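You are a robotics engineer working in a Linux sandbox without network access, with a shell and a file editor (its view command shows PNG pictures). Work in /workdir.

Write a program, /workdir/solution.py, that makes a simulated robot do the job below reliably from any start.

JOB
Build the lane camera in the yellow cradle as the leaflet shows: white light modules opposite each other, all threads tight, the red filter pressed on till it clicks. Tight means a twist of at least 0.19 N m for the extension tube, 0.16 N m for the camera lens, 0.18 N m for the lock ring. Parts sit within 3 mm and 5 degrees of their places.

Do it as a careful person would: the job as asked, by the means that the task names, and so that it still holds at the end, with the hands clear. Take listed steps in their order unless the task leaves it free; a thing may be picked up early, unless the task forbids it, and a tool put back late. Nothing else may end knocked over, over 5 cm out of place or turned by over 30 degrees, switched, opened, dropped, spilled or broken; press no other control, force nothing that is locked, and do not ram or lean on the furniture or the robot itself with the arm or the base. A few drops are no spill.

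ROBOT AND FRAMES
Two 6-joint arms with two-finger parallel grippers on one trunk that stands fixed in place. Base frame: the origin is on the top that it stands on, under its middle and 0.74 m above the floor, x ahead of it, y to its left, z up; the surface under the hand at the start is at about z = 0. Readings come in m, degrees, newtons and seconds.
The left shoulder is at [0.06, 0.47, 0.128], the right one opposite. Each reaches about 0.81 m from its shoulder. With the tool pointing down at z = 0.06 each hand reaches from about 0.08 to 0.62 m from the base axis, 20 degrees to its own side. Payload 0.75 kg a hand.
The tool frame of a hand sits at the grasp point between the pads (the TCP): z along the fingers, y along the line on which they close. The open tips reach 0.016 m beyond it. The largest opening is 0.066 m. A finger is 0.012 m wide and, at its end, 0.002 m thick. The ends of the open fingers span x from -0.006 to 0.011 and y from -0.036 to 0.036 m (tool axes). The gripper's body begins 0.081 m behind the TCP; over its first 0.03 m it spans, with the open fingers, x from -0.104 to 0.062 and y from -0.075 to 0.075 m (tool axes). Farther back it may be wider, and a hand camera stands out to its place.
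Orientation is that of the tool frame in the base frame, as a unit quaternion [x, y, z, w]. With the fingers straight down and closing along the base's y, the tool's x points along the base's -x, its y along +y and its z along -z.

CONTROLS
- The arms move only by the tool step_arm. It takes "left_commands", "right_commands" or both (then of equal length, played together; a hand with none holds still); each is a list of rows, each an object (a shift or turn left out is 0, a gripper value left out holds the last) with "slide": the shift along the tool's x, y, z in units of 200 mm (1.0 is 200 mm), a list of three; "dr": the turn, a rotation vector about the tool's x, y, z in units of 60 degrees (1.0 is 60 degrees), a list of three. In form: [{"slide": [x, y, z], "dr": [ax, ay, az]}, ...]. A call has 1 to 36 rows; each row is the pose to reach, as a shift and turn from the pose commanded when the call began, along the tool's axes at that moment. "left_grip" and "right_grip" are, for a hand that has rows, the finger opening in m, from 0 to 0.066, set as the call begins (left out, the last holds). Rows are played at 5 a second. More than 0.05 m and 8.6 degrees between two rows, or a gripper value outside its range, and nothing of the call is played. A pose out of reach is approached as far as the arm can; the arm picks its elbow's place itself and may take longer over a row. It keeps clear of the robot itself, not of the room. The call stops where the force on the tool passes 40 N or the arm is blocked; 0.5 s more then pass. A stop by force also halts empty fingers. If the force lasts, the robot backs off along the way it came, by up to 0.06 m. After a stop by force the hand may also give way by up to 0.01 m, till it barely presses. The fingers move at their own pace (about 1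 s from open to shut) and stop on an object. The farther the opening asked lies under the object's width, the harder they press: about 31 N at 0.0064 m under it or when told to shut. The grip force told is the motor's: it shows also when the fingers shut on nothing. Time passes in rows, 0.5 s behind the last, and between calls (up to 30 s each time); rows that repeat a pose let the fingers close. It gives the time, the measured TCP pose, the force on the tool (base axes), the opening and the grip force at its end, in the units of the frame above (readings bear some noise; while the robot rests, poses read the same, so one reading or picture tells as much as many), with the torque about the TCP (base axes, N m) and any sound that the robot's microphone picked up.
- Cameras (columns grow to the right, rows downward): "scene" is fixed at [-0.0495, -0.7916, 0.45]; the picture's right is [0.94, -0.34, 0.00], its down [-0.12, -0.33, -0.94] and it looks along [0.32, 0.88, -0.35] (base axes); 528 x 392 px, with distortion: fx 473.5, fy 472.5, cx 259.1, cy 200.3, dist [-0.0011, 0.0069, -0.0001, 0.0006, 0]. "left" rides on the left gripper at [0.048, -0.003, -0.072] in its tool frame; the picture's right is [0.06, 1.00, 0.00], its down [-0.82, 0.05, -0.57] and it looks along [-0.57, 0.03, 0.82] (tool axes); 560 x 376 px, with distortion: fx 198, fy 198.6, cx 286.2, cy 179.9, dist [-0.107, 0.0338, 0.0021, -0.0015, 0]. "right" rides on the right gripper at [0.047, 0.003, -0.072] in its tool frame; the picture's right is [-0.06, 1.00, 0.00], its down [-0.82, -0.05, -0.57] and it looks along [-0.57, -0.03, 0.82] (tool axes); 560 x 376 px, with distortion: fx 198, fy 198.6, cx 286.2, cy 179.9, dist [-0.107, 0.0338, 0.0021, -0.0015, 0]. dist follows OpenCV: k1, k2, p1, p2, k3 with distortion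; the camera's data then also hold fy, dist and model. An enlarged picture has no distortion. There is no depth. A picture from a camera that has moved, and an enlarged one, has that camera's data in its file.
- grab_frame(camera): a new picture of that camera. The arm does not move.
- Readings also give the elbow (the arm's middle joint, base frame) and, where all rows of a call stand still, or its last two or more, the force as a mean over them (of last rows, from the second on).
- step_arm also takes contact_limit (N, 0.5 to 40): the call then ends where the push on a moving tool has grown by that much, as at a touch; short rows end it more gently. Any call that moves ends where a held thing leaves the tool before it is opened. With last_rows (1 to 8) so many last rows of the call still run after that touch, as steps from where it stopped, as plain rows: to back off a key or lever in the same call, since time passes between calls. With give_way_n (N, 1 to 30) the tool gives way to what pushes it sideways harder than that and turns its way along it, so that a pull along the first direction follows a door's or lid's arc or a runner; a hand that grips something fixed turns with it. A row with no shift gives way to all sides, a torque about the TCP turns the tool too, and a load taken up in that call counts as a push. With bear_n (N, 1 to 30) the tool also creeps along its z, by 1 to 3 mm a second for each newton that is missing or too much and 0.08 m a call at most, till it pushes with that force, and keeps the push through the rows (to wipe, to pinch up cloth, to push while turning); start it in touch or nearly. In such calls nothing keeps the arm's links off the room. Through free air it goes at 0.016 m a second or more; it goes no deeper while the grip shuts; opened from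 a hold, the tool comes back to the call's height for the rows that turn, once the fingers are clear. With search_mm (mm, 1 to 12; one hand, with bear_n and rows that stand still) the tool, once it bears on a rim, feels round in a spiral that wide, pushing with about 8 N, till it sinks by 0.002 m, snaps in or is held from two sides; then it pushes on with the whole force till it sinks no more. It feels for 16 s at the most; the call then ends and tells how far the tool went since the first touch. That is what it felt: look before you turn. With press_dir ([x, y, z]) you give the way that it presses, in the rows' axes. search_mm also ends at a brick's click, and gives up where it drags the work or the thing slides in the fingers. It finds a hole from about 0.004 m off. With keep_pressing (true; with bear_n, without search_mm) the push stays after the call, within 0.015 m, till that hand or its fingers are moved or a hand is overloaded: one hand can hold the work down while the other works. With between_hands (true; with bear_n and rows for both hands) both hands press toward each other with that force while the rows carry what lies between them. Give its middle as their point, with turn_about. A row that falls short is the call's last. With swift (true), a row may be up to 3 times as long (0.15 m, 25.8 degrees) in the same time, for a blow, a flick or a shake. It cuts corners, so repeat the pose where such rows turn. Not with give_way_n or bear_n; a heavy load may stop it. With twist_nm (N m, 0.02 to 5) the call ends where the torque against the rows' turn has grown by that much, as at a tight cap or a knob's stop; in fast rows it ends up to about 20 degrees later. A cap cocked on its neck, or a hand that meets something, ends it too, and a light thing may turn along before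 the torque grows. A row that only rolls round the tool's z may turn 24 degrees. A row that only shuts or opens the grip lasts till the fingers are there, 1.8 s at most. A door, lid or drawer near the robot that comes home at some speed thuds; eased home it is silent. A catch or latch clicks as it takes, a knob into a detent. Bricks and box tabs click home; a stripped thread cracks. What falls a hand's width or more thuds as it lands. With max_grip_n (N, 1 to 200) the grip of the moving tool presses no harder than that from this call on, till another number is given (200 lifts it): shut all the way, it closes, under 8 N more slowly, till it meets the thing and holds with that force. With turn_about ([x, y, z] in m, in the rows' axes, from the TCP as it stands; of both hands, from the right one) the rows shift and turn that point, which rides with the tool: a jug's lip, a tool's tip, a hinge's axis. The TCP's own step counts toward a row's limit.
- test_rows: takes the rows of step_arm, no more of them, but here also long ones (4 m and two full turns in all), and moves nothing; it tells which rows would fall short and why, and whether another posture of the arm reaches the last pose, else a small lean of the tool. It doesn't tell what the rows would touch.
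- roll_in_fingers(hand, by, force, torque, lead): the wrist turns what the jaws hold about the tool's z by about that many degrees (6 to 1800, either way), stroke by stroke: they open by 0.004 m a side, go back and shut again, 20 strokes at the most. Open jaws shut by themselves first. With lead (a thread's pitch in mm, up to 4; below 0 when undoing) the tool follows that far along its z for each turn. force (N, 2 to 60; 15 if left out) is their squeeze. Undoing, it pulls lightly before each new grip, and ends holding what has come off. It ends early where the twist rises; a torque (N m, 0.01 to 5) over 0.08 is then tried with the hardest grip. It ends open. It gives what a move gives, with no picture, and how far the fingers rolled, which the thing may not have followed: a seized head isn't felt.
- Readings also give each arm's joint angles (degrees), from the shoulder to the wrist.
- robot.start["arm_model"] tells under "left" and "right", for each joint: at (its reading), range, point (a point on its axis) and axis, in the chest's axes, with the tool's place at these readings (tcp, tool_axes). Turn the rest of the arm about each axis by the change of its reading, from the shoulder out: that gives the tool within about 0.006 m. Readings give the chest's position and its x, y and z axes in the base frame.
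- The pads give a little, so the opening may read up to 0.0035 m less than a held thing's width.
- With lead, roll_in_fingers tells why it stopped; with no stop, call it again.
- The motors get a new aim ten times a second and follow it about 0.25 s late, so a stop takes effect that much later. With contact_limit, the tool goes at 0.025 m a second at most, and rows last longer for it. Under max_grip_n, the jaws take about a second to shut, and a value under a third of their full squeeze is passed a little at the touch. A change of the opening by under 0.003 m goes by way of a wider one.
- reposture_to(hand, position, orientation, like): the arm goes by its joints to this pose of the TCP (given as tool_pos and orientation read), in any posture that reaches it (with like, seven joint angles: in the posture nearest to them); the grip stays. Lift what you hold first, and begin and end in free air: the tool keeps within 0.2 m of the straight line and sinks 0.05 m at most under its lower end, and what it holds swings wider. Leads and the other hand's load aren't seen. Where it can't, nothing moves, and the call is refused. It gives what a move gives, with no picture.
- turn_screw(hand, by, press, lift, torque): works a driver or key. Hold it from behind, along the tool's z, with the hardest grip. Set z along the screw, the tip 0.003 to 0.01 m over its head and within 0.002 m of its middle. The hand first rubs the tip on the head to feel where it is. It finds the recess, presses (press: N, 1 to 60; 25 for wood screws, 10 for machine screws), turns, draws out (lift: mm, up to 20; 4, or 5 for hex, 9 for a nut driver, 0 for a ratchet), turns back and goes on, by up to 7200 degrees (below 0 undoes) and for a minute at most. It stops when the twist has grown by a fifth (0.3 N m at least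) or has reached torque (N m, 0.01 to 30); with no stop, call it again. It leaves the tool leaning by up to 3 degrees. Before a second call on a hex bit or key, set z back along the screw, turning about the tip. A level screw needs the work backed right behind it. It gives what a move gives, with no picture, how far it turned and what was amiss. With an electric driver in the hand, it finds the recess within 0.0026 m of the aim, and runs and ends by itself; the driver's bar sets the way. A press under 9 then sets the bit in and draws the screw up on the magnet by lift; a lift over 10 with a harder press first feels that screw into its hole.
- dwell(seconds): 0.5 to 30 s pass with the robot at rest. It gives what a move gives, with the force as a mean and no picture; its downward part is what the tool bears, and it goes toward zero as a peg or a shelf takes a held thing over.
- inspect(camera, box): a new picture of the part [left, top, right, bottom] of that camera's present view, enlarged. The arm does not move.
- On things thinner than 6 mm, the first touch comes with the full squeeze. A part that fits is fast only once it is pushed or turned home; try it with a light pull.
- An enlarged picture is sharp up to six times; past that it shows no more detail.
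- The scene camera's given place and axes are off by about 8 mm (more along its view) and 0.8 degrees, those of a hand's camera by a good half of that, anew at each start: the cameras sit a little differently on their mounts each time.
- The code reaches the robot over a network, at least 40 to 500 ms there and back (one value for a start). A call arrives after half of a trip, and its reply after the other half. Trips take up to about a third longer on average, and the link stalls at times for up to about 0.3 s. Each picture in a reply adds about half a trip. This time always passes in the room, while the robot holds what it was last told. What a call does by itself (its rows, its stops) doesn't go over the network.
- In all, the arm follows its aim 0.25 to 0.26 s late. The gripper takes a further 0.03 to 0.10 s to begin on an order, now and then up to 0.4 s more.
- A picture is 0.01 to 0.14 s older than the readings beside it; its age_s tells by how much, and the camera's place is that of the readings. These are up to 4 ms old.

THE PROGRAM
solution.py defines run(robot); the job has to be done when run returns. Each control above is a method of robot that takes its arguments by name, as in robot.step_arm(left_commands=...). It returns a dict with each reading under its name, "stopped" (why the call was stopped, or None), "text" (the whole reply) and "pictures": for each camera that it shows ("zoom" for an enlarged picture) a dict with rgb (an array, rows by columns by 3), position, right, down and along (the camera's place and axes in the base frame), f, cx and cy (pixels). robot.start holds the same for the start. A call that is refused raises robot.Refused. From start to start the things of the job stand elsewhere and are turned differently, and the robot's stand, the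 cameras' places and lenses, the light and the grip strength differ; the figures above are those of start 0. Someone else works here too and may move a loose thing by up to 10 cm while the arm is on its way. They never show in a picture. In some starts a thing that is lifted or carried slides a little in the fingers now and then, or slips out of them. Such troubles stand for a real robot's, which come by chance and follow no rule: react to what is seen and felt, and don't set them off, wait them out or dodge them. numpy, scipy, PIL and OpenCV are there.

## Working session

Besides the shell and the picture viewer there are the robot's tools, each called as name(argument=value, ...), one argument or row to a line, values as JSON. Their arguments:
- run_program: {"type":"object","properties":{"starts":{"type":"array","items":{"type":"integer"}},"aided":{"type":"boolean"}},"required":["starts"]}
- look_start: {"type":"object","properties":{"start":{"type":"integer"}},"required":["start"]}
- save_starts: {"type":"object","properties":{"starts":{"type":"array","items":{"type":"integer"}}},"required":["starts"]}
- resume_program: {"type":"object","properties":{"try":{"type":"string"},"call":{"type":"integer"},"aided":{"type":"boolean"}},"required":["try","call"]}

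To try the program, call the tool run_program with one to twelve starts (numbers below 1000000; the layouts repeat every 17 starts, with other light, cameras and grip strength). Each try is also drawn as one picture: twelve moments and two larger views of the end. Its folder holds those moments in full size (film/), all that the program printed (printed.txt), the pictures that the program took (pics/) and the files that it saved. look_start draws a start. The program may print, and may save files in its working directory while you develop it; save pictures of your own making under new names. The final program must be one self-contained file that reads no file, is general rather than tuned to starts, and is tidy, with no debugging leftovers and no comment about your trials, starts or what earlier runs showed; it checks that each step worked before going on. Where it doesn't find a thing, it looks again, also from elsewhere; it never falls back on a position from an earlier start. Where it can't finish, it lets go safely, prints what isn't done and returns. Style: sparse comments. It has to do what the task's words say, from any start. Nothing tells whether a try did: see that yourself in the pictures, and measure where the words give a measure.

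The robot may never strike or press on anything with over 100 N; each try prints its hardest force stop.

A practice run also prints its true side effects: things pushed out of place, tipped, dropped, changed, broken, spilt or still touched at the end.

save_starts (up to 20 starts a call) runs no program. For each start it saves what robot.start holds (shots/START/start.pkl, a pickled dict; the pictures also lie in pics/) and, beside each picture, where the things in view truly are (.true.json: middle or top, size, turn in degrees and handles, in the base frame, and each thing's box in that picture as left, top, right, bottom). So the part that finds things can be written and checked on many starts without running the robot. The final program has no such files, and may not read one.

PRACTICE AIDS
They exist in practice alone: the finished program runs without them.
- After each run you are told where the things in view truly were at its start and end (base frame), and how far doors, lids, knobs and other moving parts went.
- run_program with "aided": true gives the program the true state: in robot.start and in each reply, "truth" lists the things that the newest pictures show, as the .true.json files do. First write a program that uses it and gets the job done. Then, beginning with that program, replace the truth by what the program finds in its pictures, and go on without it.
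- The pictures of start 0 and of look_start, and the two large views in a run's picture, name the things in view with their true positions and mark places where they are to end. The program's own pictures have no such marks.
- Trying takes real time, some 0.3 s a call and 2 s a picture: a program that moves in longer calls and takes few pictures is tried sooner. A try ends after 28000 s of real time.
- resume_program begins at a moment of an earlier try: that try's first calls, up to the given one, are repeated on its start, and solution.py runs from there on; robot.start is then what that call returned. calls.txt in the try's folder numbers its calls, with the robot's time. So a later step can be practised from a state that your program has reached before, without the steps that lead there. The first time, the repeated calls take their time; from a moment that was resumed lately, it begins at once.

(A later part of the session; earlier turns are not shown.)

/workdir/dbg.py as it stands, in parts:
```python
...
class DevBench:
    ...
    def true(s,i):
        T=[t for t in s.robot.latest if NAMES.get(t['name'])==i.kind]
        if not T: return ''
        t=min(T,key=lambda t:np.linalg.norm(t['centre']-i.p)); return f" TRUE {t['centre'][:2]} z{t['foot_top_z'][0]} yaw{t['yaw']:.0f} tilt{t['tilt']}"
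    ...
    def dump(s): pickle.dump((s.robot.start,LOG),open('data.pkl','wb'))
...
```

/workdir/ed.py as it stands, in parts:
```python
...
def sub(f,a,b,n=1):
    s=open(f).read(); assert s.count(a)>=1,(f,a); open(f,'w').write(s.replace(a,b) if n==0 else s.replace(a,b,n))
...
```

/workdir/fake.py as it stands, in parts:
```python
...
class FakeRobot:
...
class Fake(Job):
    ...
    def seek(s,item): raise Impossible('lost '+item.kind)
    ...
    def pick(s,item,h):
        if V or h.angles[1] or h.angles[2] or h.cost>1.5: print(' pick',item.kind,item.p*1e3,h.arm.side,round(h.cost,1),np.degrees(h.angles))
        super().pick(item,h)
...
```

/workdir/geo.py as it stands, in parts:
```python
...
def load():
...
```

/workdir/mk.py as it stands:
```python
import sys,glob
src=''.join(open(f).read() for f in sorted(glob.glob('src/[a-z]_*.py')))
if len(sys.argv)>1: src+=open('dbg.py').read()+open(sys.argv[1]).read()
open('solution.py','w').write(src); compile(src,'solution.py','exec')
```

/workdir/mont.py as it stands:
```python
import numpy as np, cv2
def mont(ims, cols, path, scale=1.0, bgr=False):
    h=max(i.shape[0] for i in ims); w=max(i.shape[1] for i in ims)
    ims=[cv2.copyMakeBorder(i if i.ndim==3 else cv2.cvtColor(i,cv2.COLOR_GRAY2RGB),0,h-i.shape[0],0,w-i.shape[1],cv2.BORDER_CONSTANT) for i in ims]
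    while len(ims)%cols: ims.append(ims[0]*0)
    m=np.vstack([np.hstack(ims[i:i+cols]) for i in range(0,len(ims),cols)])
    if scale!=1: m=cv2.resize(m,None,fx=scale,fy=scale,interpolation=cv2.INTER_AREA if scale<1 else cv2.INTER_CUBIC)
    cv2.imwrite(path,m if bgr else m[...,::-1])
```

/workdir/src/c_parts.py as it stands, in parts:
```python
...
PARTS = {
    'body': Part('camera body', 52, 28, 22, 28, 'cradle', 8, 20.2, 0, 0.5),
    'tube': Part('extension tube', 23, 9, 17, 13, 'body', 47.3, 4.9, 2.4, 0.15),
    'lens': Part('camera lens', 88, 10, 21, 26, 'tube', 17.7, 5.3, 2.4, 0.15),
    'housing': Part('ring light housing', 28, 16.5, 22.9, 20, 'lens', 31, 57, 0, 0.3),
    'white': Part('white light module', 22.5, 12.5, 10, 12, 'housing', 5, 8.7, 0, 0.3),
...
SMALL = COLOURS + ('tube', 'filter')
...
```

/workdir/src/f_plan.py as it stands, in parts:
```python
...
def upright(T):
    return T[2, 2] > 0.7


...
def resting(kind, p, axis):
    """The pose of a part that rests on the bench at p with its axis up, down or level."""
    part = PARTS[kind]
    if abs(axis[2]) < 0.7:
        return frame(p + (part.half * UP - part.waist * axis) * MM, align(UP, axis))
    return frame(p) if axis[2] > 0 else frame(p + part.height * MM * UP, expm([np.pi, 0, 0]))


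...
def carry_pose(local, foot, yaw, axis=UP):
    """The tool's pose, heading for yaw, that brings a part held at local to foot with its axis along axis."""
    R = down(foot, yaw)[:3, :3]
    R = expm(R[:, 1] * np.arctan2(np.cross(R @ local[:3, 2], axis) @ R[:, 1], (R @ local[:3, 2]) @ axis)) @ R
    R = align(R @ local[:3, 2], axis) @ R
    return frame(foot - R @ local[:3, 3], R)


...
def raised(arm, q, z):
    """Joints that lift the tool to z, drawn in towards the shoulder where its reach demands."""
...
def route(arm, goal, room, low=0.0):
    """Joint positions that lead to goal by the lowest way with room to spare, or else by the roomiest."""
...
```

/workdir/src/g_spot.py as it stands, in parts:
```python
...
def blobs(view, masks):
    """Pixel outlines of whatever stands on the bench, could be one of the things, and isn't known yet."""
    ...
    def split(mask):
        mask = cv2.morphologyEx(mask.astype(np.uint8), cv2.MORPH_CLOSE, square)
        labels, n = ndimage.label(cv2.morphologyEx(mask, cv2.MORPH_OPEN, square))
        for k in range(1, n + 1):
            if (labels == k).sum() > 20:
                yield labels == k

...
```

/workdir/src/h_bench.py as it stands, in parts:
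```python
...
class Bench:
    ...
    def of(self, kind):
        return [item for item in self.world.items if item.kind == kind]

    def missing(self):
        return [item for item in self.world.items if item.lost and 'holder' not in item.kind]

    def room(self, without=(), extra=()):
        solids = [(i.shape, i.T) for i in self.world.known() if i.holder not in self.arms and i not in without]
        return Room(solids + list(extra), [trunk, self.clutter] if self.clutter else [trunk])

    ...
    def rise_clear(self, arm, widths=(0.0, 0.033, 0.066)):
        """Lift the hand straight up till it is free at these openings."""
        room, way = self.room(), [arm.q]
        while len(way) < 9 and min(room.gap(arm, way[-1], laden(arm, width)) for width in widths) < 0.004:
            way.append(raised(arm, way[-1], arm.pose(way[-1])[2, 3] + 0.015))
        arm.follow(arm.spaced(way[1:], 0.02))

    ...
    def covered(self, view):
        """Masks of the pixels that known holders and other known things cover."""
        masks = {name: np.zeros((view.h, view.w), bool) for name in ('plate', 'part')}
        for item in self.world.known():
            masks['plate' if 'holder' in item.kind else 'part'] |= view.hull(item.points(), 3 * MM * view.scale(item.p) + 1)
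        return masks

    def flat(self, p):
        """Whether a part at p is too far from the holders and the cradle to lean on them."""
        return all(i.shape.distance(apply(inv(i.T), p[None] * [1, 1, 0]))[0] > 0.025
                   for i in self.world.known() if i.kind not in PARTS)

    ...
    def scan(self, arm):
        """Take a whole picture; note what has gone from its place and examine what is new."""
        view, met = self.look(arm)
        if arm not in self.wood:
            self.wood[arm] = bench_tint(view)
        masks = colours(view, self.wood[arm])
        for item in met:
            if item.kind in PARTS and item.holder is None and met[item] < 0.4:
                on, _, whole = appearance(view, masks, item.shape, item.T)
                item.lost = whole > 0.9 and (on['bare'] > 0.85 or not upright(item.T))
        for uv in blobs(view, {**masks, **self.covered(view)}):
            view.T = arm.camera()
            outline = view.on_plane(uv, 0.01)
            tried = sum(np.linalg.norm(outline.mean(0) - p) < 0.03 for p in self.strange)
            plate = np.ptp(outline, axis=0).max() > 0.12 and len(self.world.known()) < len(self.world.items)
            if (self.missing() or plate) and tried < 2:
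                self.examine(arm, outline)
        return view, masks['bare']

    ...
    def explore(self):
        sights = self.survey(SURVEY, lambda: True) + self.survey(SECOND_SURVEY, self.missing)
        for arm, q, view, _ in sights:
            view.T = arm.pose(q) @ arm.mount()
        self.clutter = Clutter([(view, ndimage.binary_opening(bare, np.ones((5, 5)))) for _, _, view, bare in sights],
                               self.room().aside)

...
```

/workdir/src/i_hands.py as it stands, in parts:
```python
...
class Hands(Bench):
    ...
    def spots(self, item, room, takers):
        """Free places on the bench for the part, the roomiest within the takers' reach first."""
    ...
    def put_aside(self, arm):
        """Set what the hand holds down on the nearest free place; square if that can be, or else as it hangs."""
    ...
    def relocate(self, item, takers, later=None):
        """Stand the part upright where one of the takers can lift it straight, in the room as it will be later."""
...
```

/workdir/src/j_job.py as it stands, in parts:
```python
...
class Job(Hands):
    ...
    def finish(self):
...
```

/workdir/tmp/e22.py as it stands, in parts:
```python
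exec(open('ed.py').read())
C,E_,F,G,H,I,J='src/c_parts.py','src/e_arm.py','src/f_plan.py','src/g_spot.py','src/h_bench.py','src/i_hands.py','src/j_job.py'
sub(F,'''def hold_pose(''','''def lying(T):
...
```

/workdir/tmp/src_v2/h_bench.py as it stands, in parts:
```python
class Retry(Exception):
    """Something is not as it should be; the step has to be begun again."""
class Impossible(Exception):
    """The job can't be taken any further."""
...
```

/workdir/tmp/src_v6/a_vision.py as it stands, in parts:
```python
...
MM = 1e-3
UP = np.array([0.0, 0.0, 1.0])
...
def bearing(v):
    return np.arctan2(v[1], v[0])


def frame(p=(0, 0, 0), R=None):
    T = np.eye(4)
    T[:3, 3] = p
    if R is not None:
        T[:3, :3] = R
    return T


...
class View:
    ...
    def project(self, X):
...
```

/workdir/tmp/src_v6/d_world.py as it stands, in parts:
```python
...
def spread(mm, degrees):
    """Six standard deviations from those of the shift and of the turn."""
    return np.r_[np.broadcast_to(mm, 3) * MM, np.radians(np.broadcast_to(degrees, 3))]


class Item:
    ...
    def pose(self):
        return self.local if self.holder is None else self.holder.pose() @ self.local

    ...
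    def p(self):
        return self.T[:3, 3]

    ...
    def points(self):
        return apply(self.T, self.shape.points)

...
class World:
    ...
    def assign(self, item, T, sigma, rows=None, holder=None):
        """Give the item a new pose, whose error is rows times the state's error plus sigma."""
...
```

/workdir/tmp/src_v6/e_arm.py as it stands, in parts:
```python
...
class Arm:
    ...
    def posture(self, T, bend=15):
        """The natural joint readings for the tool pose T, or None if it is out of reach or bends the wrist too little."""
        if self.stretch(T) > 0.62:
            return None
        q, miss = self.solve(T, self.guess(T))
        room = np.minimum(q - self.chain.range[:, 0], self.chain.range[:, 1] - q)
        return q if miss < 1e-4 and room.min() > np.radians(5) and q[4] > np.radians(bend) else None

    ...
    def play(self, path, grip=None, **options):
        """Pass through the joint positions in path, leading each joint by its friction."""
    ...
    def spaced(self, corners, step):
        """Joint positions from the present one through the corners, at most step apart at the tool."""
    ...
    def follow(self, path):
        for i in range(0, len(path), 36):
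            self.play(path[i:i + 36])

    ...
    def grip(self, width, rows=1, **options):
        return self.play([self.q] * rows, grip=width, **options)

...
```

run_program(
  starts=[51,65],
)

```text
start 51: the program ran to its end; ended at 1343 s after 728 calls; force stops 0; side effects: none; picture: runs/021_start51/film.png
truly, at the start (base frame, m): camera body middle [0.483, 0.349, 0.026], turned 133.0 degrees; ring light housing middle [0.165, 0.059, 0.014], turned 48.0 degrees; white light module middle [0.242, -0.155, 0.011], turned 133.0 degrees; red light module middle [0.349, -0.285, 0.015], turned 12.0 degrees; red light module middle [0.496, -0.248, 0.011], turned -52.0 degrees; white light module middle [0.427, -0.252, 0.011], turned 177.0 degrees; red light module middle [0.146, -0.22, 0.011], turned 122.0 degrees; red light module middle [0.466, -0.293, 0.011], turned -37.0 degrees; window cover middle [0.364, -0.118, 0.008], turned -109.0 degrees; extension tube middle [0.276, 0.399, 0.012], turned -90.0 degrees; camera lens middle [0.414, 0.134, 0.044], turned 90.0 degrees; lock ring middle [0.138, 0.306, 0.007], turned -162.0 degrees; red filter middle [0.368, 0.388, 0.009], turned -73.0 degrees; optics holder middle [0.32, 0.28, 0.005], turned -90.0 degrees; leaflet middle [0.584, 0.04, 0.133], turned -91.0 degrees; module holder middle [0.3, -0.26, 0.005], turned -90.0 degrees
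truly, at the end (base frame, m): camera body middle [0.31, 0.03, 0.034], turned 0.0 degrees; ring light housing middle [0.309, 0.03, 0.118], turned 63.0 degrees; white light module middle [0.292, -0.004, 0.119], turned 170.0 degrees; red light module middle [0.347, 0.032, 0.119], turned 105.0 degrees; red light module middle [0.289, 0.062, 0.119], turned 42.0 degrees; white light module middle [0.327, 0.064, 0.119], turned 148.0 degrees; red light module middle [0.271, 0.028, 0.119], turned 51.0 degrees; red light module middle [0.33, -0.002, 0.119], turned 55.0 degrees; window cover middle [0.31, 0.029, 0.14], turned -79.0 degrees; extension tube middle [0.31, 0.03, 0.067], turned -128.0 degrees; camera lens middle [0.31, 0.03, 0.117], turned 95.0 degrees; lock ring middle [0.31, 0.03, 0.154], turned -129.0 degrees; red filter middle [0.31, 0.03, 0.165], turned -104.0 degrees; steel nest pin middle [0.246, -0.436, 0.041], turned -90.0 degrees; steel nest pin middle [0.3, -0.436, 0.041], turned -90.0 degrees; steel nest pin middle [0.3, -0.49, 0.041], turned -90.0 degrees
Trying again: the white light module has slipped in the fingers
The camera is built.

start 65: the program ran to its end; ended at 1480 s after 741 calls; force stops 0; side effects: none; picture: runs/021_start65/film.png
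truly, at the start (base frame, m): camera body middle [0.111, 0.001, 0.026], turned 35.0 degrees; ring light housing middle [0.229, -0.152, 0.014], turned -100.0 degrees; white light module middle [0.248, 0.001, 0.011], turned -89.0 degrees; red light module middle [0.394, -0.393, 0.011], turned -146.0 degrees; red light module middle [0.419, 0.078, 0.011], turned 78.0 degrees; white light module middle [0.202, 0.071, 0.011], turned 105.0 degrees; red light module middle [0.081, -0.269, 0.011], turned 175.0 degrees; red light module middle [0.324, -0.417, 0.011], turned -62.0 degrees; window cover middle [0.37, -0.174, 0.008], turned 97.0 degrees; extension tube middle [0.109, 0.161, 0.012], turned -53.0 degrees; camera lens middle [0.495, 0.226, 0.02], turned -117.0 degrees; lock ring middle [0.277, 0.092, 0.007], turned -162.0 degrees; red filter middle [0.59, 0.19, 0.009], turned 8.0 degrees; module holder middle [0.3, -0.31, 0.005], turned -90.0 degrees; optics holder middle [0.283, 0.229, 0.005], turned -58.0 degrees; leaflet middle [0.561, -0.102, 0.133], turned -90.0 degrees
truly, at the end (base frame, m): camera body middle [0.31, -0.02, 0.034], turned 89.0 degrees; ring light housing middle [0.31, -0.02, 0.118], turned -104.0 degrees; white light module middle [0.301, -0.057, 0.119], turned -13.0 degrees; red light module middle [0.283, 0.007, 0.119], turned -29.0 degrees; red light module middle [0.347, -0.009, 0.119], turned 93.0 degrees; white light module middle [0.32, 0.017, 0.119], turned 92.0 degrees; red light module middle [0.273, -0.03, 0.119], turned 101.0 degrees; red light module middle [0.338, -0.046, 0.119], turned 30.0 degrees; window cover middle [0.31, -0.019, 0.14], turned 108.0 degrees; extension tube middle [0.31, -0.02, 0.067], turned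 -29.0 degrees; camera lens middle [0.31, -0.02, 0.117], turned -39.0 degrees; lock ring middle [0.31, -0.02, 0.154], turned 27.0 degrees; red filter middle [0.31, -0.02, 0.165], turned -67.0 degrees; steel nest pin middle [0.246, -0.486, 0.041], turned -90.0 degrees; steel nest pin middle [0.3, -0.486, 0.041], turned -90.0 degrees; brass datum pin middle [0.354, -0.486, 0.041], turned -90.0 degrees
Trying again: the camera lens has slipped in the fingers
The camera is built.
```

```bash
cd /workdir && cp solution.py tmp/solution_021.py && ls runs/021_start51 | head && du -sh runs/021* && df -h /workdir | tail -1
```

```text
calls.txt
film
film.png
pics
printed.txt
solution.py
55M	runs/021_start51
61M	runs/021_start65
/dev/vda        252G  2.4G   79G   3% /
```

View /workdir/runs/021_start51/film.png

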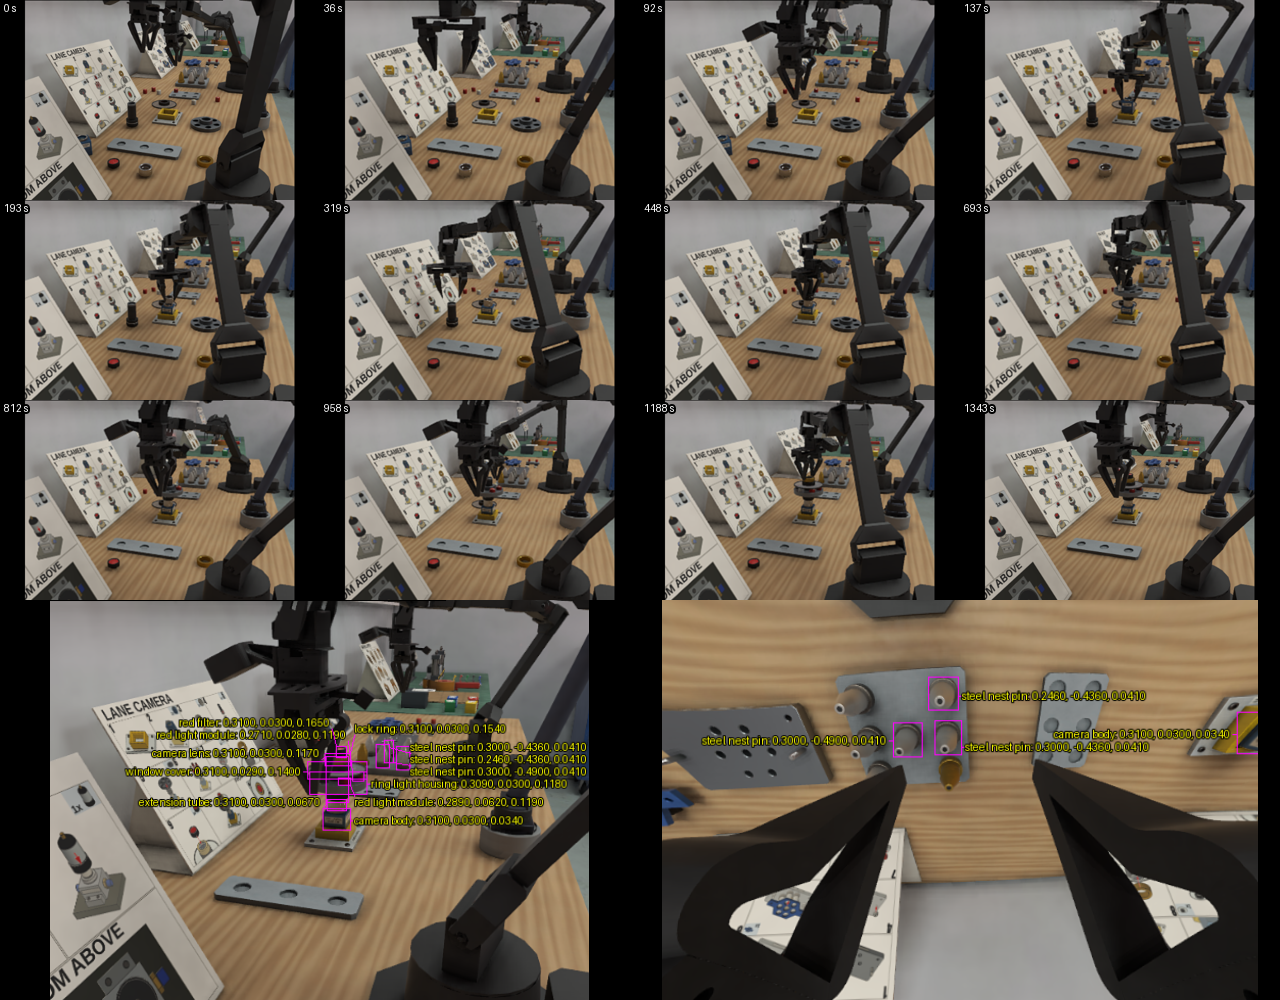

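```bash
cd /workdir && for d in runs/021_start51 runs/021_start65 runs/020_start47 runs/020_start32 runs/020_start37 runs/020_start18; do echo $d; ls -l --time-style=full-iso $d | awk '{print $7,$9}' | grep -v ' v[0-9]' | head -12 | tr '\n' ' '; echo; ls -ltr --time-style=full-iso $d/pics 2>/dev/null | awk '{print $7,$9}' | sed -n '2p;$p'; ls $d/pics 2>/dev/null | wc -l; done; head -5 runs/021_start51/calls.txt; nproc; uptime
```

```text
runs/021_start51
  00:00:00.000000000 calls.txt 12:50:44.948457812 film 00:00:00.000000000 film.png 12:49:42.889195687 pics 12:49:43.300455212 printed.txt 12:04:00.291128439 solution.py 
00:00:00.000000000 787_zoom.png
00:00:00.000000000 000_left.json
426
runs/021_start65
  00:00:00.000000000 calls.txt 12:55:00.784468603 film 00:00:00.000000000 film.png 12:53:39.701587768 pics 12:53:40.068465199 printed.txt 12:04:00.664608526 solution.py 
00:00:00.000000000 802_zoom.png
00:00:00.000000000 000_left.json
454
runs/020_start47
  00:00:00.000000000 calls.txt 00:00:00.000000000 film.png 08:50:09.837295065 log.txt 08:38:53.437266715 map.png 08:50:09.929295069 printed.txt 08:35:51.339069093 solution.py 08:38:53.443482651 world.pkl 
0
runs/020_start32
  00:00:00.000000000 calls.txt 00:00:00.000000000 film.png 08:59:13.353317845 log.txt 08:38:26.785265598 map.png 08:59:16.001317956 printed.txt 08:35:49.891608443 solution.py 08:38:26.793265599 world.pkl 
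0
runs/020_start37
  00:00:00.000000000 calls.txt 00:00:00.000000000 film.png 08:56:28.069310917 log.txt 08:38:54.393266756 map.png 08:56:30.729311029 printed.txt 08:35:36.201236424 solution.py 08:38:54.398236320 world.pkl 
0
runs/020_start18
  00:00:00.000000000 calls.txt 00:00:00.000000000 film.png 08:56:58.833312207 log.txt 08:38:49.121266535 map.png 08:57:01.409312315 printed.txt 08:35:52.497406199 solution.py 08:38:49.125587120 world.pkl 
0
1 4.2 s step_arm
2 7.9 s step_arm
3 9.6 s step_arm
4 9.9 s inspect
5 11.7 s step_arm
2
 12:55:39 up 57 min,  0 users,  load average: 0.01, 0.02, 0.00
```

```bash
cd /workdir && grep -n -i 'left the tool\|slip' runs/021_start*/calls.txt | head; awk '{print $2,$3,$4}' runs/021_start51/calls.txt | head -3; python3 - <<'E'
import re,collections
for d in ('51','65'):
    L=open(f'runs/021_start{d}/calls.txt').read().split('\n')
    print(len(L), L[10][:300])
    print(collections.Counter(re.findall(r'step_arm|inspect|grab_frame',' '.join(L))))
E
```

```text
4.2 s step_arm
7.9 s step_arm
9.6 s step_arm
729 11 17.3 s inspect
Counter({'step_arm': 518, 'inspect': 173, 'grab_frame': 37})
742 11 16.8 s inspect
Counter({'step_arm': 517, 'inspect': 190, 'grab_frame': 34})
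```

```bash
cd /workdir && for d in runs/019_* runs/020_* runs/021_*; do echo $d $(stat -c %y $d/solution.py | cut -c12-19) $(stat -c %y $d/printed.txt | cut -c12-19) $(tail -1 $d/printed.txt) $(tail -1 $d/calls.txt); done; free -g | head -2
```

```text
runs/019_start17 07:03:36 07:34:07 cpu 186 639 1203.6 s step_arm
runs/019_start19 07:04:16 07:36:31 cpu 205 679 1253.2 s step_arm
runs/019_start20 07:04:37 07:34:20 cpu 196 615 1128.2 s step_arm
runs/019_start21 07:04:15 07:37:46 cpu 203 730 1301.1 s step_arm
runs/019_start23 07:04:13 07:35:30 cpu 192 712 1160.0 s step_arm
runs/019_start24 07:04:15 07:33:47 cpu 190 658 1084.0 s step_arm
runs/019_start28 07:03:36 07:37:09 cpu 197 720 1374.9 s step_arm
runs/019_start29 07:04:39 07:40:34 cpu 224 759 1484.0 s step_arm
runs/019_start31 07:04:39 07:38:20 cpu 212 722 1349.0 s step_arm
runs/019_start32 07:04:39 07:12:40 cpu 55 153 276.5 s step_arm
runs/019_start33 07:03:37 07:35:39 cpu 208 706 1190.4 s step_arm
runs/019_start47 07:03:36 07:24:22 cpu 150 415 810.3 s step_arm
runs/020_start18 08:35:52 08:57:01 cpu 171 641 1221.8 s step_arm
runs/020_start22 08:35:36 08:55:49 cpu 171 616 1160.8 s step_arm
runs/020_start25 08:35:35 08:56:08 cpu 189 631 1148.8 s step_arm
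runs/020_start26 08:35:34 08:54:45 cpu 179 582 1019.2 s step_arm
runs/020_start27 08:35:52 09:00:03 cpu 223 750 1370.7 s step_arm
runs/020_start32 08:35:49 08:59:16 cpu 239 746 1314.1 s step_arm
runs/020_start37 08:35:36 08:56:30 cpu 181 646 1124.5 s step_arm
runs/020_start47 08:35:51 08:50:09 cpu 139 410 796.0 s inspect
runs/021_start51 12:04:00 12:49:43 The camera is built. 728 1342.4 s step_arm
runs/021_start65 12:04:00 12:53:40 The camera is built. 741 1479.5 s step_arm
               total        used        free      shared  buff/cache   available
Mem:               3           0           3           0           0           3
```

```bash
cd /workdir && cat mv.py; ls runs/021_start65/pics | head -20; ls runs/021_start65/film; cat runs/021_start65/printed.txt; cat runs/021_start65/pics/$(ls runs/021_start65/pics | grep json | sed -n 20p)
```

```text
import cv2,sys
from mont import mont
d=sys.argv[1]; ims=[]
for a in sys.argv[2:]:
    im=cv2.imread(f'runs/{d}/v{int(a):03d}.jpg'); im=(255*(im/255.)**.7).astype('uint8'); cv2.putText(im,a,(5,20),0,.7,(0,255,255),2); ims.append(im)
mont(ims,2 if len(ims)<5 else 3,'tmp/a.png',1 if len(ims)<5 else .85,bgr=True)
000_left.json
000_left.png
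000_right.json
000_right.png
000_scene.json
000_scene.png
005_zoom.json
005_zoom.png
007_zoom.json
007_zoom.png
010_zoom.json
010_zoom.png
012_left.json
012_left.png
013_zoom.json
013_zoom.png
014_zoom.json
014_zoom.png
016_zoom.json
016_zoom.png
00_0s.png
01_54s.png
02_93s.png
03_164s.png
04_230s.png
05_358s.png
06_499s.png
07_739s.png
08_864s.png
09_1069s.png
10_1251s.png
11_1480s.png
Trying again: the camera lens has slipped in the fingers
The camera is built.
{"position": [0.3053, 0.183, 0.3467], "right": [0.9991, -0.0272, 0.0344], "down": [-0.0422, -0.813, 0.5806], "along": [0.0121, -0.5815, -0.8134], "f": 559.0, "cx": 333.5, "cy": 554.7, "age_s": 0.044}
```

```bash
cd /workdir && cat mont.py; python3 - <<'E'
import glob,json,cv2,numpy as np,os
from mont import mont
fs=sorted(glob.glob('runs/021_start65/pics/*.png'))
sel=[f for f in fs if 190<=int(os.path.basename(f)[:3])<=330]
ims=[]
for f in sel:
    im=cv2.resize(cv2.imread(f),(280,188)); im=(255*(im/255.)**.7).astype('uint8'); cv2.putText(im,os.path.basename(f)[:-4],(5,15),0,.5,(0,255,255),1); ims.append(im)
print(len(ims))
mont(ims[:36],6,'tmp/a.png',1,bgr=True)
E
```

```text
import numpy as np, cv2
def mont(ims, cols, path, scale=1.0, bgr=False):
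    h=max(i.shape[0] for i in ims); w=max(i.shape[1] for i in ims)
    ims=[cv2.copyMakeBorder(i if i.ndim==3 else cv2.cvtColor(i,cv2.COLOR_GRAY2RGB),0,h-i.shape[0],0,w-i.shape[1],cv2.BORDER_CONSTANT) for i in ims]
    while len(ims)%cols: ims.append(ims[0]*0)
    m=np.vstack([np.hstack(ims[i:i+cols]) for i in range(0,len(ims),cols)])
    if scale!=1: m=cv2.resize(m,None,fx=scale,fy=scale,interpolation=cv2.INTER_AREA if scale<1 else cv2.INTER_CUBIC)
    cv2.imwrite(path,m if bgr else m[...,::-1])
21
```

View /workdir/tmp/a.png

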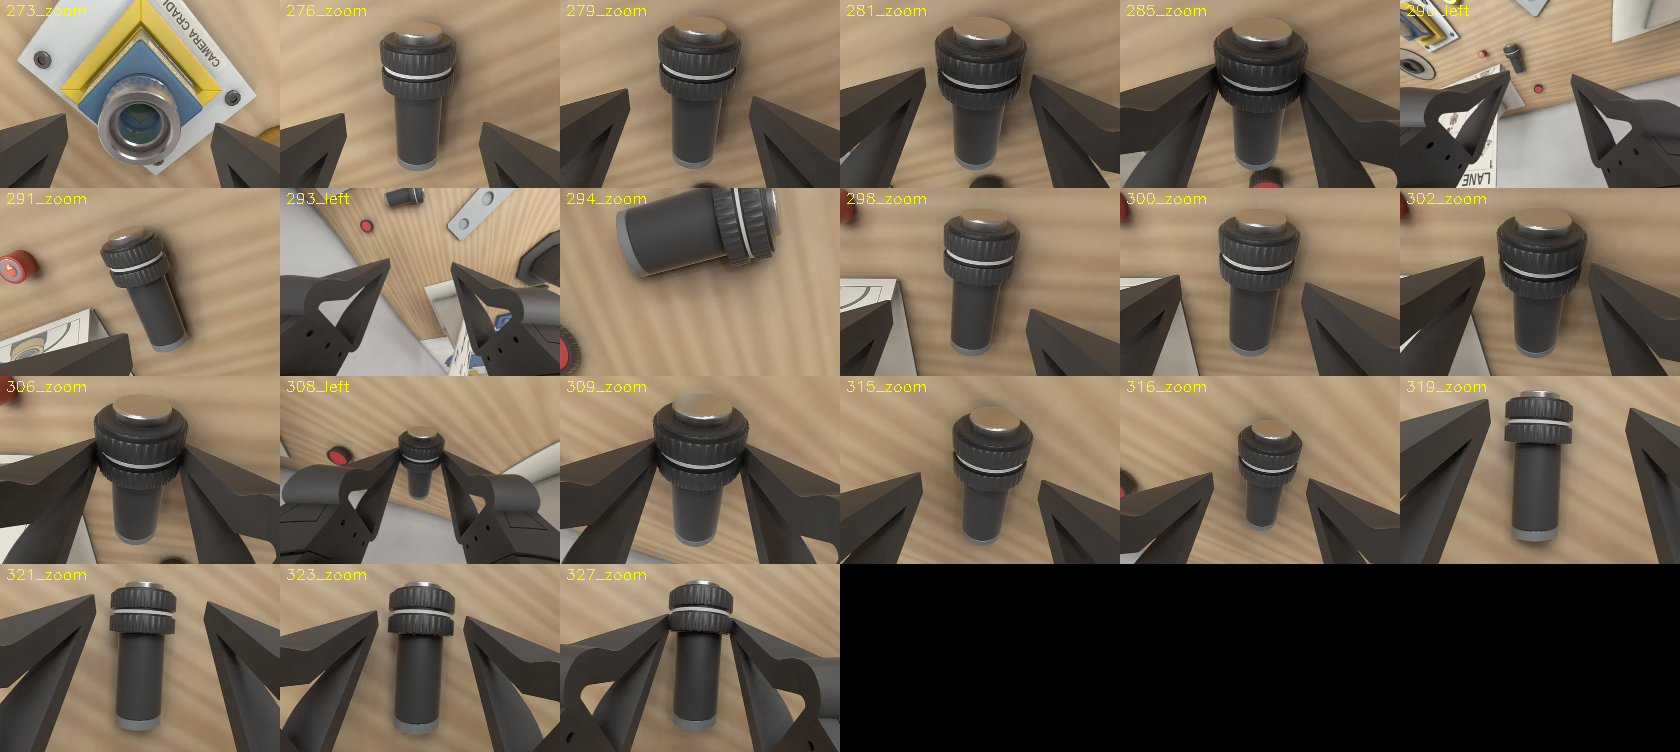

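```bash
cd /workdir && cp -r src tmp/src_v7 && cat ed.py && cat fake.py && python3 - <<'E'
exec(open('ed.py').read())
sub('src/h_bench.py',"""        for uv in blobs(view, {**masks, **self.covered(view)}):
""","""        holders = [view.project(i.points()) for i in met if 'holder' in i.kind and met[i] > 0.3
                   and any(m.p.any() and np.hypot(*(m.p - i.p)[:2]) < i.shape.radius + 0.12 for m in self.missing())]
        for uv in blobs(view, {**masks, **self.covered(view)}) + holders:
""")
E
cat > exp_drop.py <<'E'

class Dev(DevBench,Job):
    def grab(s,item):
        for _ in range(6):
            if item.lost:
                s.unfound.clear(); raise Retry('not to be seen')
            holds=s.holds(item.kind,item.T,s.room([item]),[0]) if upright(item.T) else []
            if holds:
                s.pick(item,holds[0]); return holds[0].arm
            s.relocate(item,s.arms)
        raise Retry('still out of reach')
    def regain(s,kind,item):
        arm=s.grab(item); log('   TRUTH held',s.true(item)); s.put_aside(arm)
    def drop(s,kind,item,rng):
        arm=s.grab(item)
        z={'body':8,'tube':55,'lens':73,'housing':104,'white':109,'red':109,'cover':132,'ring':147,'filter':156}[kind]+PARTS[kind].entry+25
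        goal=carry_pose(item.local,s.of('cradle')[0].p+z*MM*UP,bearing(-arm.pose()[:3,0]))
        q=arm.posture(goal,0)
        if q is None: q=raised(arm,arm.q,z*MM+.02)
        s.rise_clear(arm,[arm.width])
        path=arm.spaced(route(arm,q,s.room(),0.),.03); s.parked.discard(arm)
        k=int(rng.integers(1,max(2,int(len(path)*.75))))
        arm.follow(path[:k]); log('DROP',kind,item.p*1e3,k,len(path))
        arm.held=None; local=item.T
        arm.play((path[k:]+[path[-1]]*2)[:2],grip=arm.width+.008)
        item.local,item.holder,item.lost=item.T,None,True
        arm.grip(0.0,4)
        if not getattr(s,'fake',0): s.robot.dwell(seconds=1)
    def build(s):
        s.explore()
        rng=np.random.default_rng(int(abs(s.robot.start['left_tool_pos'][0])*1e4)+int(abs(s.robot.start['right_tool_pos'][1])*1e4))
        others=list(rng.permutation(['tube','filter','ring','lens','body','tube','filter','cover','housing']))
        kinds=['red',others[0],'white',others[1],'red',others[2],'white',others[3]]
        used=[]
        for kind in kinds:
            if s.robot.t>1000: break
            items=[i for i in s.of(kind) if not i.lost and i not in used]
            if not items: continue
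            item=min(items,key=lambda i:s.flat(i.p)+rng.random()); used.append(item); t=s.robot.t
            try:
                s.persist(s.drop,kind,item,rng)
                s.persist(s.regain,kind,item); print('OK',kind,round(s.robot.t-t)); log('RESULT OK',kind)
            except (Impossible,Retry) as e:
                print('FAILED',kind,e); log('RESULT FAILED',kind,e)
                if item.lost: s.world.items.remove(item); item.local=frame([9,9,0]); s.world.items.append(item); item.lost=False
    def persist(s,action,*args):
        if action.__name__=='regain': 
            n=[0]
            def a(*x):
                n[0]+=1
                if n[0]>4 or (n[0]>2 and args[1].lost): raise Impossible('stop')
                return action(*x)
            return super().persist(a,*args)
        return super().persist(action,*args)
HARD=1700
TIME_LIMIT=1300
Job=Dev
_run=run
def run(robot):
    try: _run(robot)
    finally: pickle.dump((robot.start,LOG),open('data.pkl','wb')); print('cpu',round(time.process_time()))
E
```

```text
import os; os.chdir('/workdir')
def sub(f,a,b,n=1):
    s=open(f).read(); assert s.count(a)>=1,(f,a); open(f,'w').write(s.replace(a,b) if n==0 else s.replace(a,b,n))
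def between(f,a,b,new):
    s=open(f).read(); i=s.index(a); j=s.index(b,i) if b else len(s); open(f,'w').write(s[:i]+new+s[j:])
# dry run of the job logic with a perfect fake robot; python3 fake.py runs/016_start2 ...
import sys,pickle,glob,time,numpy as np
src=''.join(open(f).read() for f in sorted(glob.glob('/workdir/src/[a-z]_*.py')))
exec(compile(src,'src_all','exec'))
open('/workdir/src_all','w').write(src)
np.set_printoptions(precision=0,suppress=True,linewidth=200)
V='-v' in sys.argv
class FakeRobot:
    class Refused(Exception): pass
    def __init__(s,start): s.start=start; s.state=dict(start); s.calls=0; s.clock=0; s.turned=0; s.qs=[]
    def step_arm(s,**kw):
        side='left' if 'left_commands' in kw else 'right'; rows=kw[side+'_commands']; job=s.job
        arm=[a for a in job.arms if a.side==side][0]; s.calls+=1; assert 1<=len(rows)<=36 and s.calls<3000
        T0=arm.chain.forward(arm.q)[0]; q=arm.q; last=np.eye(4); stopped=None; text=''
        if side+'_grip' in kw:
            w=kw[side+'_grip']
            if w==0:
                tip=apply(T0,np.array([.003,0,.013])); near=sorted([(i.shape.distance(apply(inv(i.T),tip[None]))[0],i) for i in job.world.known() if i.kind in PARTS and not i.fitted],key=lambda a:-a[0]); near=[i for d,i in near if d<.002]
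                w=2*PARTS[near[-1].kind].half*MM-.001 if near else 0
            s.state[side+'_width']=w
        for r in rows:
            D=frame(np.array(r.get('slide',[0,0,0]))*.2,expm(np.array(r['dr'])*np.pi/3)); d=diff(D,last); last=D
            if np.linalg.norm(d[:3])>.05 or np.linalg.norm(d[3:])>np.radians(8.6 if 'slide' in r else 24): print('ROW TOO LONG',d*1e3)
            q,miss=arm.chain.inverse(T0@D,q); s.clock+=.2; s.qs.append(q)
            if miss>1e-3: print('MISS',miss)
            if 'twist_nm' in kw:
                s.turned+=d[5]
                if s.turned>THREAD: stopped='asked'; break
            if 'contact_limit' in kw and arm.held:
                T=arm.chain.forward(q)[0]@arm.held.local; k=arm.held.kind; s.turned=0
                on=T[2,3]>.004 and np.hypot(*(T[:3,3]-job.of('cradle')[0].p)[:2])<.045
                if (T[2,3]<job.seat(k)[2,3]+(PARTS[k].fast+1)*MM) if on else apply(T,arm.held.shape.points)[:,2].min()<.001: stopped='asked'; break
            if 'bear_n' in kw: text='click'
        T=arm.chain.forward(q)[0]; s.clock+=.9
        s.state.update({side+'_tool_pos':T[:3,3],side+'_orientation':Rot.from_matrix(T[:3,:3]).as_quat(),side+'_joint angles':np.degrees(np.insert(q,2,0)),'stopped':stopped,'text':text,'clock':s.clock})
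        return dict(s.state)
Arm.FRICTION=Arm.FRICTION*0
class Fake(Job):
    pics=0
    def explore(s):
        items,height=pickle.load(open(s.folder+'/world.pkl','rb'))
        for i,(k,T,lost) in zip(s.world.items,items):
            if not lost: s.world.assign(i,T,spread(1,1))
        c=s.clutter=Clutter.__new__(Clutter); c.grid=np.moveaxis(np.indices(c.COUNT[:2]+(1,)),0,-1)[:,:,0]*c.CELL+c.CORNER; c.height=height
        c.erase(Room([(i.shape,i.T) for i in s.world.known()],[trunk]).aside); s.wood={a:0 for a in s.arms}
    def look(s,arm,items=(),*a): s.pics+=1; return None,{i:1 for i in items}
    def find_at(s,arm,item,poses,sigma,base,need=0): s.pics+=1; s.world.assign(item,poses[0],sigma); return True
    def seek(s,item): raise Impossible('lost '+item.kind)
    def travel(s,arm,T):
        s.robot.qs=[]; lack=0; super().travel(arm,T); room=s.room(); gs=[room.gap(arm,q,laden(arm)) for q in s.robot.qs]; g=min(gs)
        if g<.006: print('   gap',round(g*1e3),'lack',round(lack*1e3),arm.side,T[:3,3]*1e3,arm.held and arm.held.kind,np.array(gs)*1e3,arm.pose(s.robot.qs[np.argmin(gs)])[:3,3]*1e3)
    def pick(s,item,h):
        if V or h.angles[1] or h.angles[2] or h.cost>1.5: print(' pick',item.kind,item.p*1e3,h.arm.side,round(h.cost,1),np.degrees(h.angles))
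        super().pick(item,h)
    def set_down(s,arm,foot,yaw,axis=UP,sure=True):
        print('  down',arm.held.kind,foot*1e3,axis); super().set_down(arm,foot,yaw,axis)
def make(folder):
    r=FakeRobot(pickle.load(open(folder+'/data.pkl','rb'))[0] if glob.glob(folder+'/data.pkl') else pickle.load(open('runs/006_start9/data.pkl','rb'))[0]); j=r.job=Fake(r); j.folder=folder; return j
if __name__=='__main__':
  for folder in [a for a in sys.argv[1:] if a[0]!='-']:
    print('=====',folder); t=time.time(); j=make(folder)
    try: j.build()
    except (Impossible,Retry) as e: print('FAIL',repr(e))
    j.finish(); print('cpu',round(time.time()-t),'calls',j.robot.calls,'clock',round(j.robot.clock),'pics',j.pics)
```

```bash
cd /workdir && export OMP_NUM_THREADS=1 OPENBLAS_NUM_THREADS=1 && cat > tmp/fdrop.py <<'E'
import sys; sys.argv=['x']; __name__='m'
exec(open('/workdir/fake.py').read())
log=print
code=open('/workdir/exp_drop.py').read().split('HARD=')[0].replace('class Dev(DevBench,Job):','class Dev(Fake):\n    fake=1\n    def true(s,i): return ""\n    def seek(s,item):\n        a=[UP,-UP,np.array([1.,0,0])][s.rng.integers(3) if item.kind in SMALL else 0]; p=s.spots(item,s.room(),s.arms)[0]; s.world.assign(item,resting(item.kind,p,a),spread(1,1))')
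exec(code)
FakeRobot.t=property(lambda s:s.clock)
r=FakeRobot(pickle.load(open('runs/006_start9/data.pkl','rb'))[0]); j=r.job=Dev(r); j.folder='runs/020_start32'
j.build(); j.finish(); print(r.calls,r.clock)
E
timeout 300 python3 tmp/fdrop.py 2>&1 | tail -50; python3 mk.py exp_drop.py
```

```text
DROP red [ 242. -128.   48.] 2 6
 pick red [ 463. -315.   10.] right 1.7 [  0. -40.   0.]
  down red [ 475. -315.    0.] [0. 0. 1.]
   TRUTH held 
  down red [ 475. -315.    0.] [-0. -0.  1.]
OK red 71
RESULT OK red
DROP body [222. -14.  49.] 2 7
   TRUTH held 
  down body [115.  90.   0.] [-0.  0.  1.]
OK body 47
RESULT OK body
DROP white [ 122. -279.   47.] 2 6
 pick white [205. -30.  22.] right 2.6 [345. -40.   0.]
  down white [255. -99.  10.] [ 1. -1.  0.]
 pick white [255. -99.  10.] right 2.7 [-30. -40.   0.]
  down white [ 265. -105.    0.] [0. 0. 1.]
   TRUTH held 
  down white [205. -30.   0.] [-0. -0.  1.]
OK white 104
RESULT OK white
DROP tube [147. 143.  63.] 3 11
 pick tube [ 265. -105.   23.] right 1.5 [ 30. -40.   0.]
  down tube [ 276. -111.   17.] [-1.  0.  0.]
 pick tube [ 276. -112.   17.] right 2.1 [150. -40.   0.]
  down tube [ 265. -105.    0.] [0. 0. 1.]
   TRUTH held 
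  down tube [ 265. -105.    0.] [-0. -0.  1.]
OK tube 113
RESULT OK tube
DROP red [276.  24. 101.] 5 8
   TRUTH held 
  down red [ 430. -240.    0.] [-0. -0.  1.]
OK red 49
RESULT OK red
DROP housing [ 148. -146.   69.] 3 8
   TRUTH held 
  down housing [ 130. -135.    0.] [-0. -0.  1.]
OK housing 38
RESULT OK housing
DROP white [ 503. -214.   48.] 2 6
   TRUTH held 
  down white [ 490. -255.    0.] [-0. -0.  1.]
OK white 41
RESULT OK white
223 468.29999999998785
```

```bash
cd /workdir && export OMP_NUM_THREADS=1 OPENBLAS_NUM_THREADS=1 && sed -i 's/route(arm,q,s.room(),0.),.03)/route(arm,q,s.room(),min(z*MM+.02,.17)),.03)/; s/k=int(rng.integers(1,max(2,int(len(path)\*.75))))/k=int(rng.integers(2,max(3,int(len(path)*.75))))/' exp_drop.py && timeout 300 python3 tmp/fdrop.py 2>&1 | grep 'DROP\|FAIL\|Err'; python3 mk.py exp_drop.py
```

```text
DROP red [ 242. -127.   76.] 2 6
DROP body [222. -14.  57.] 3 8
DROP white [ 123. -277.   75.] 2 6
DROP tube [128. 170.  88.] 4 13
DROP red [228.  37. 138.] 5 9
DROP housing [ 147. -150.  107.] 3 7
DROP white [ 503. -214.  106.] 3 6
```

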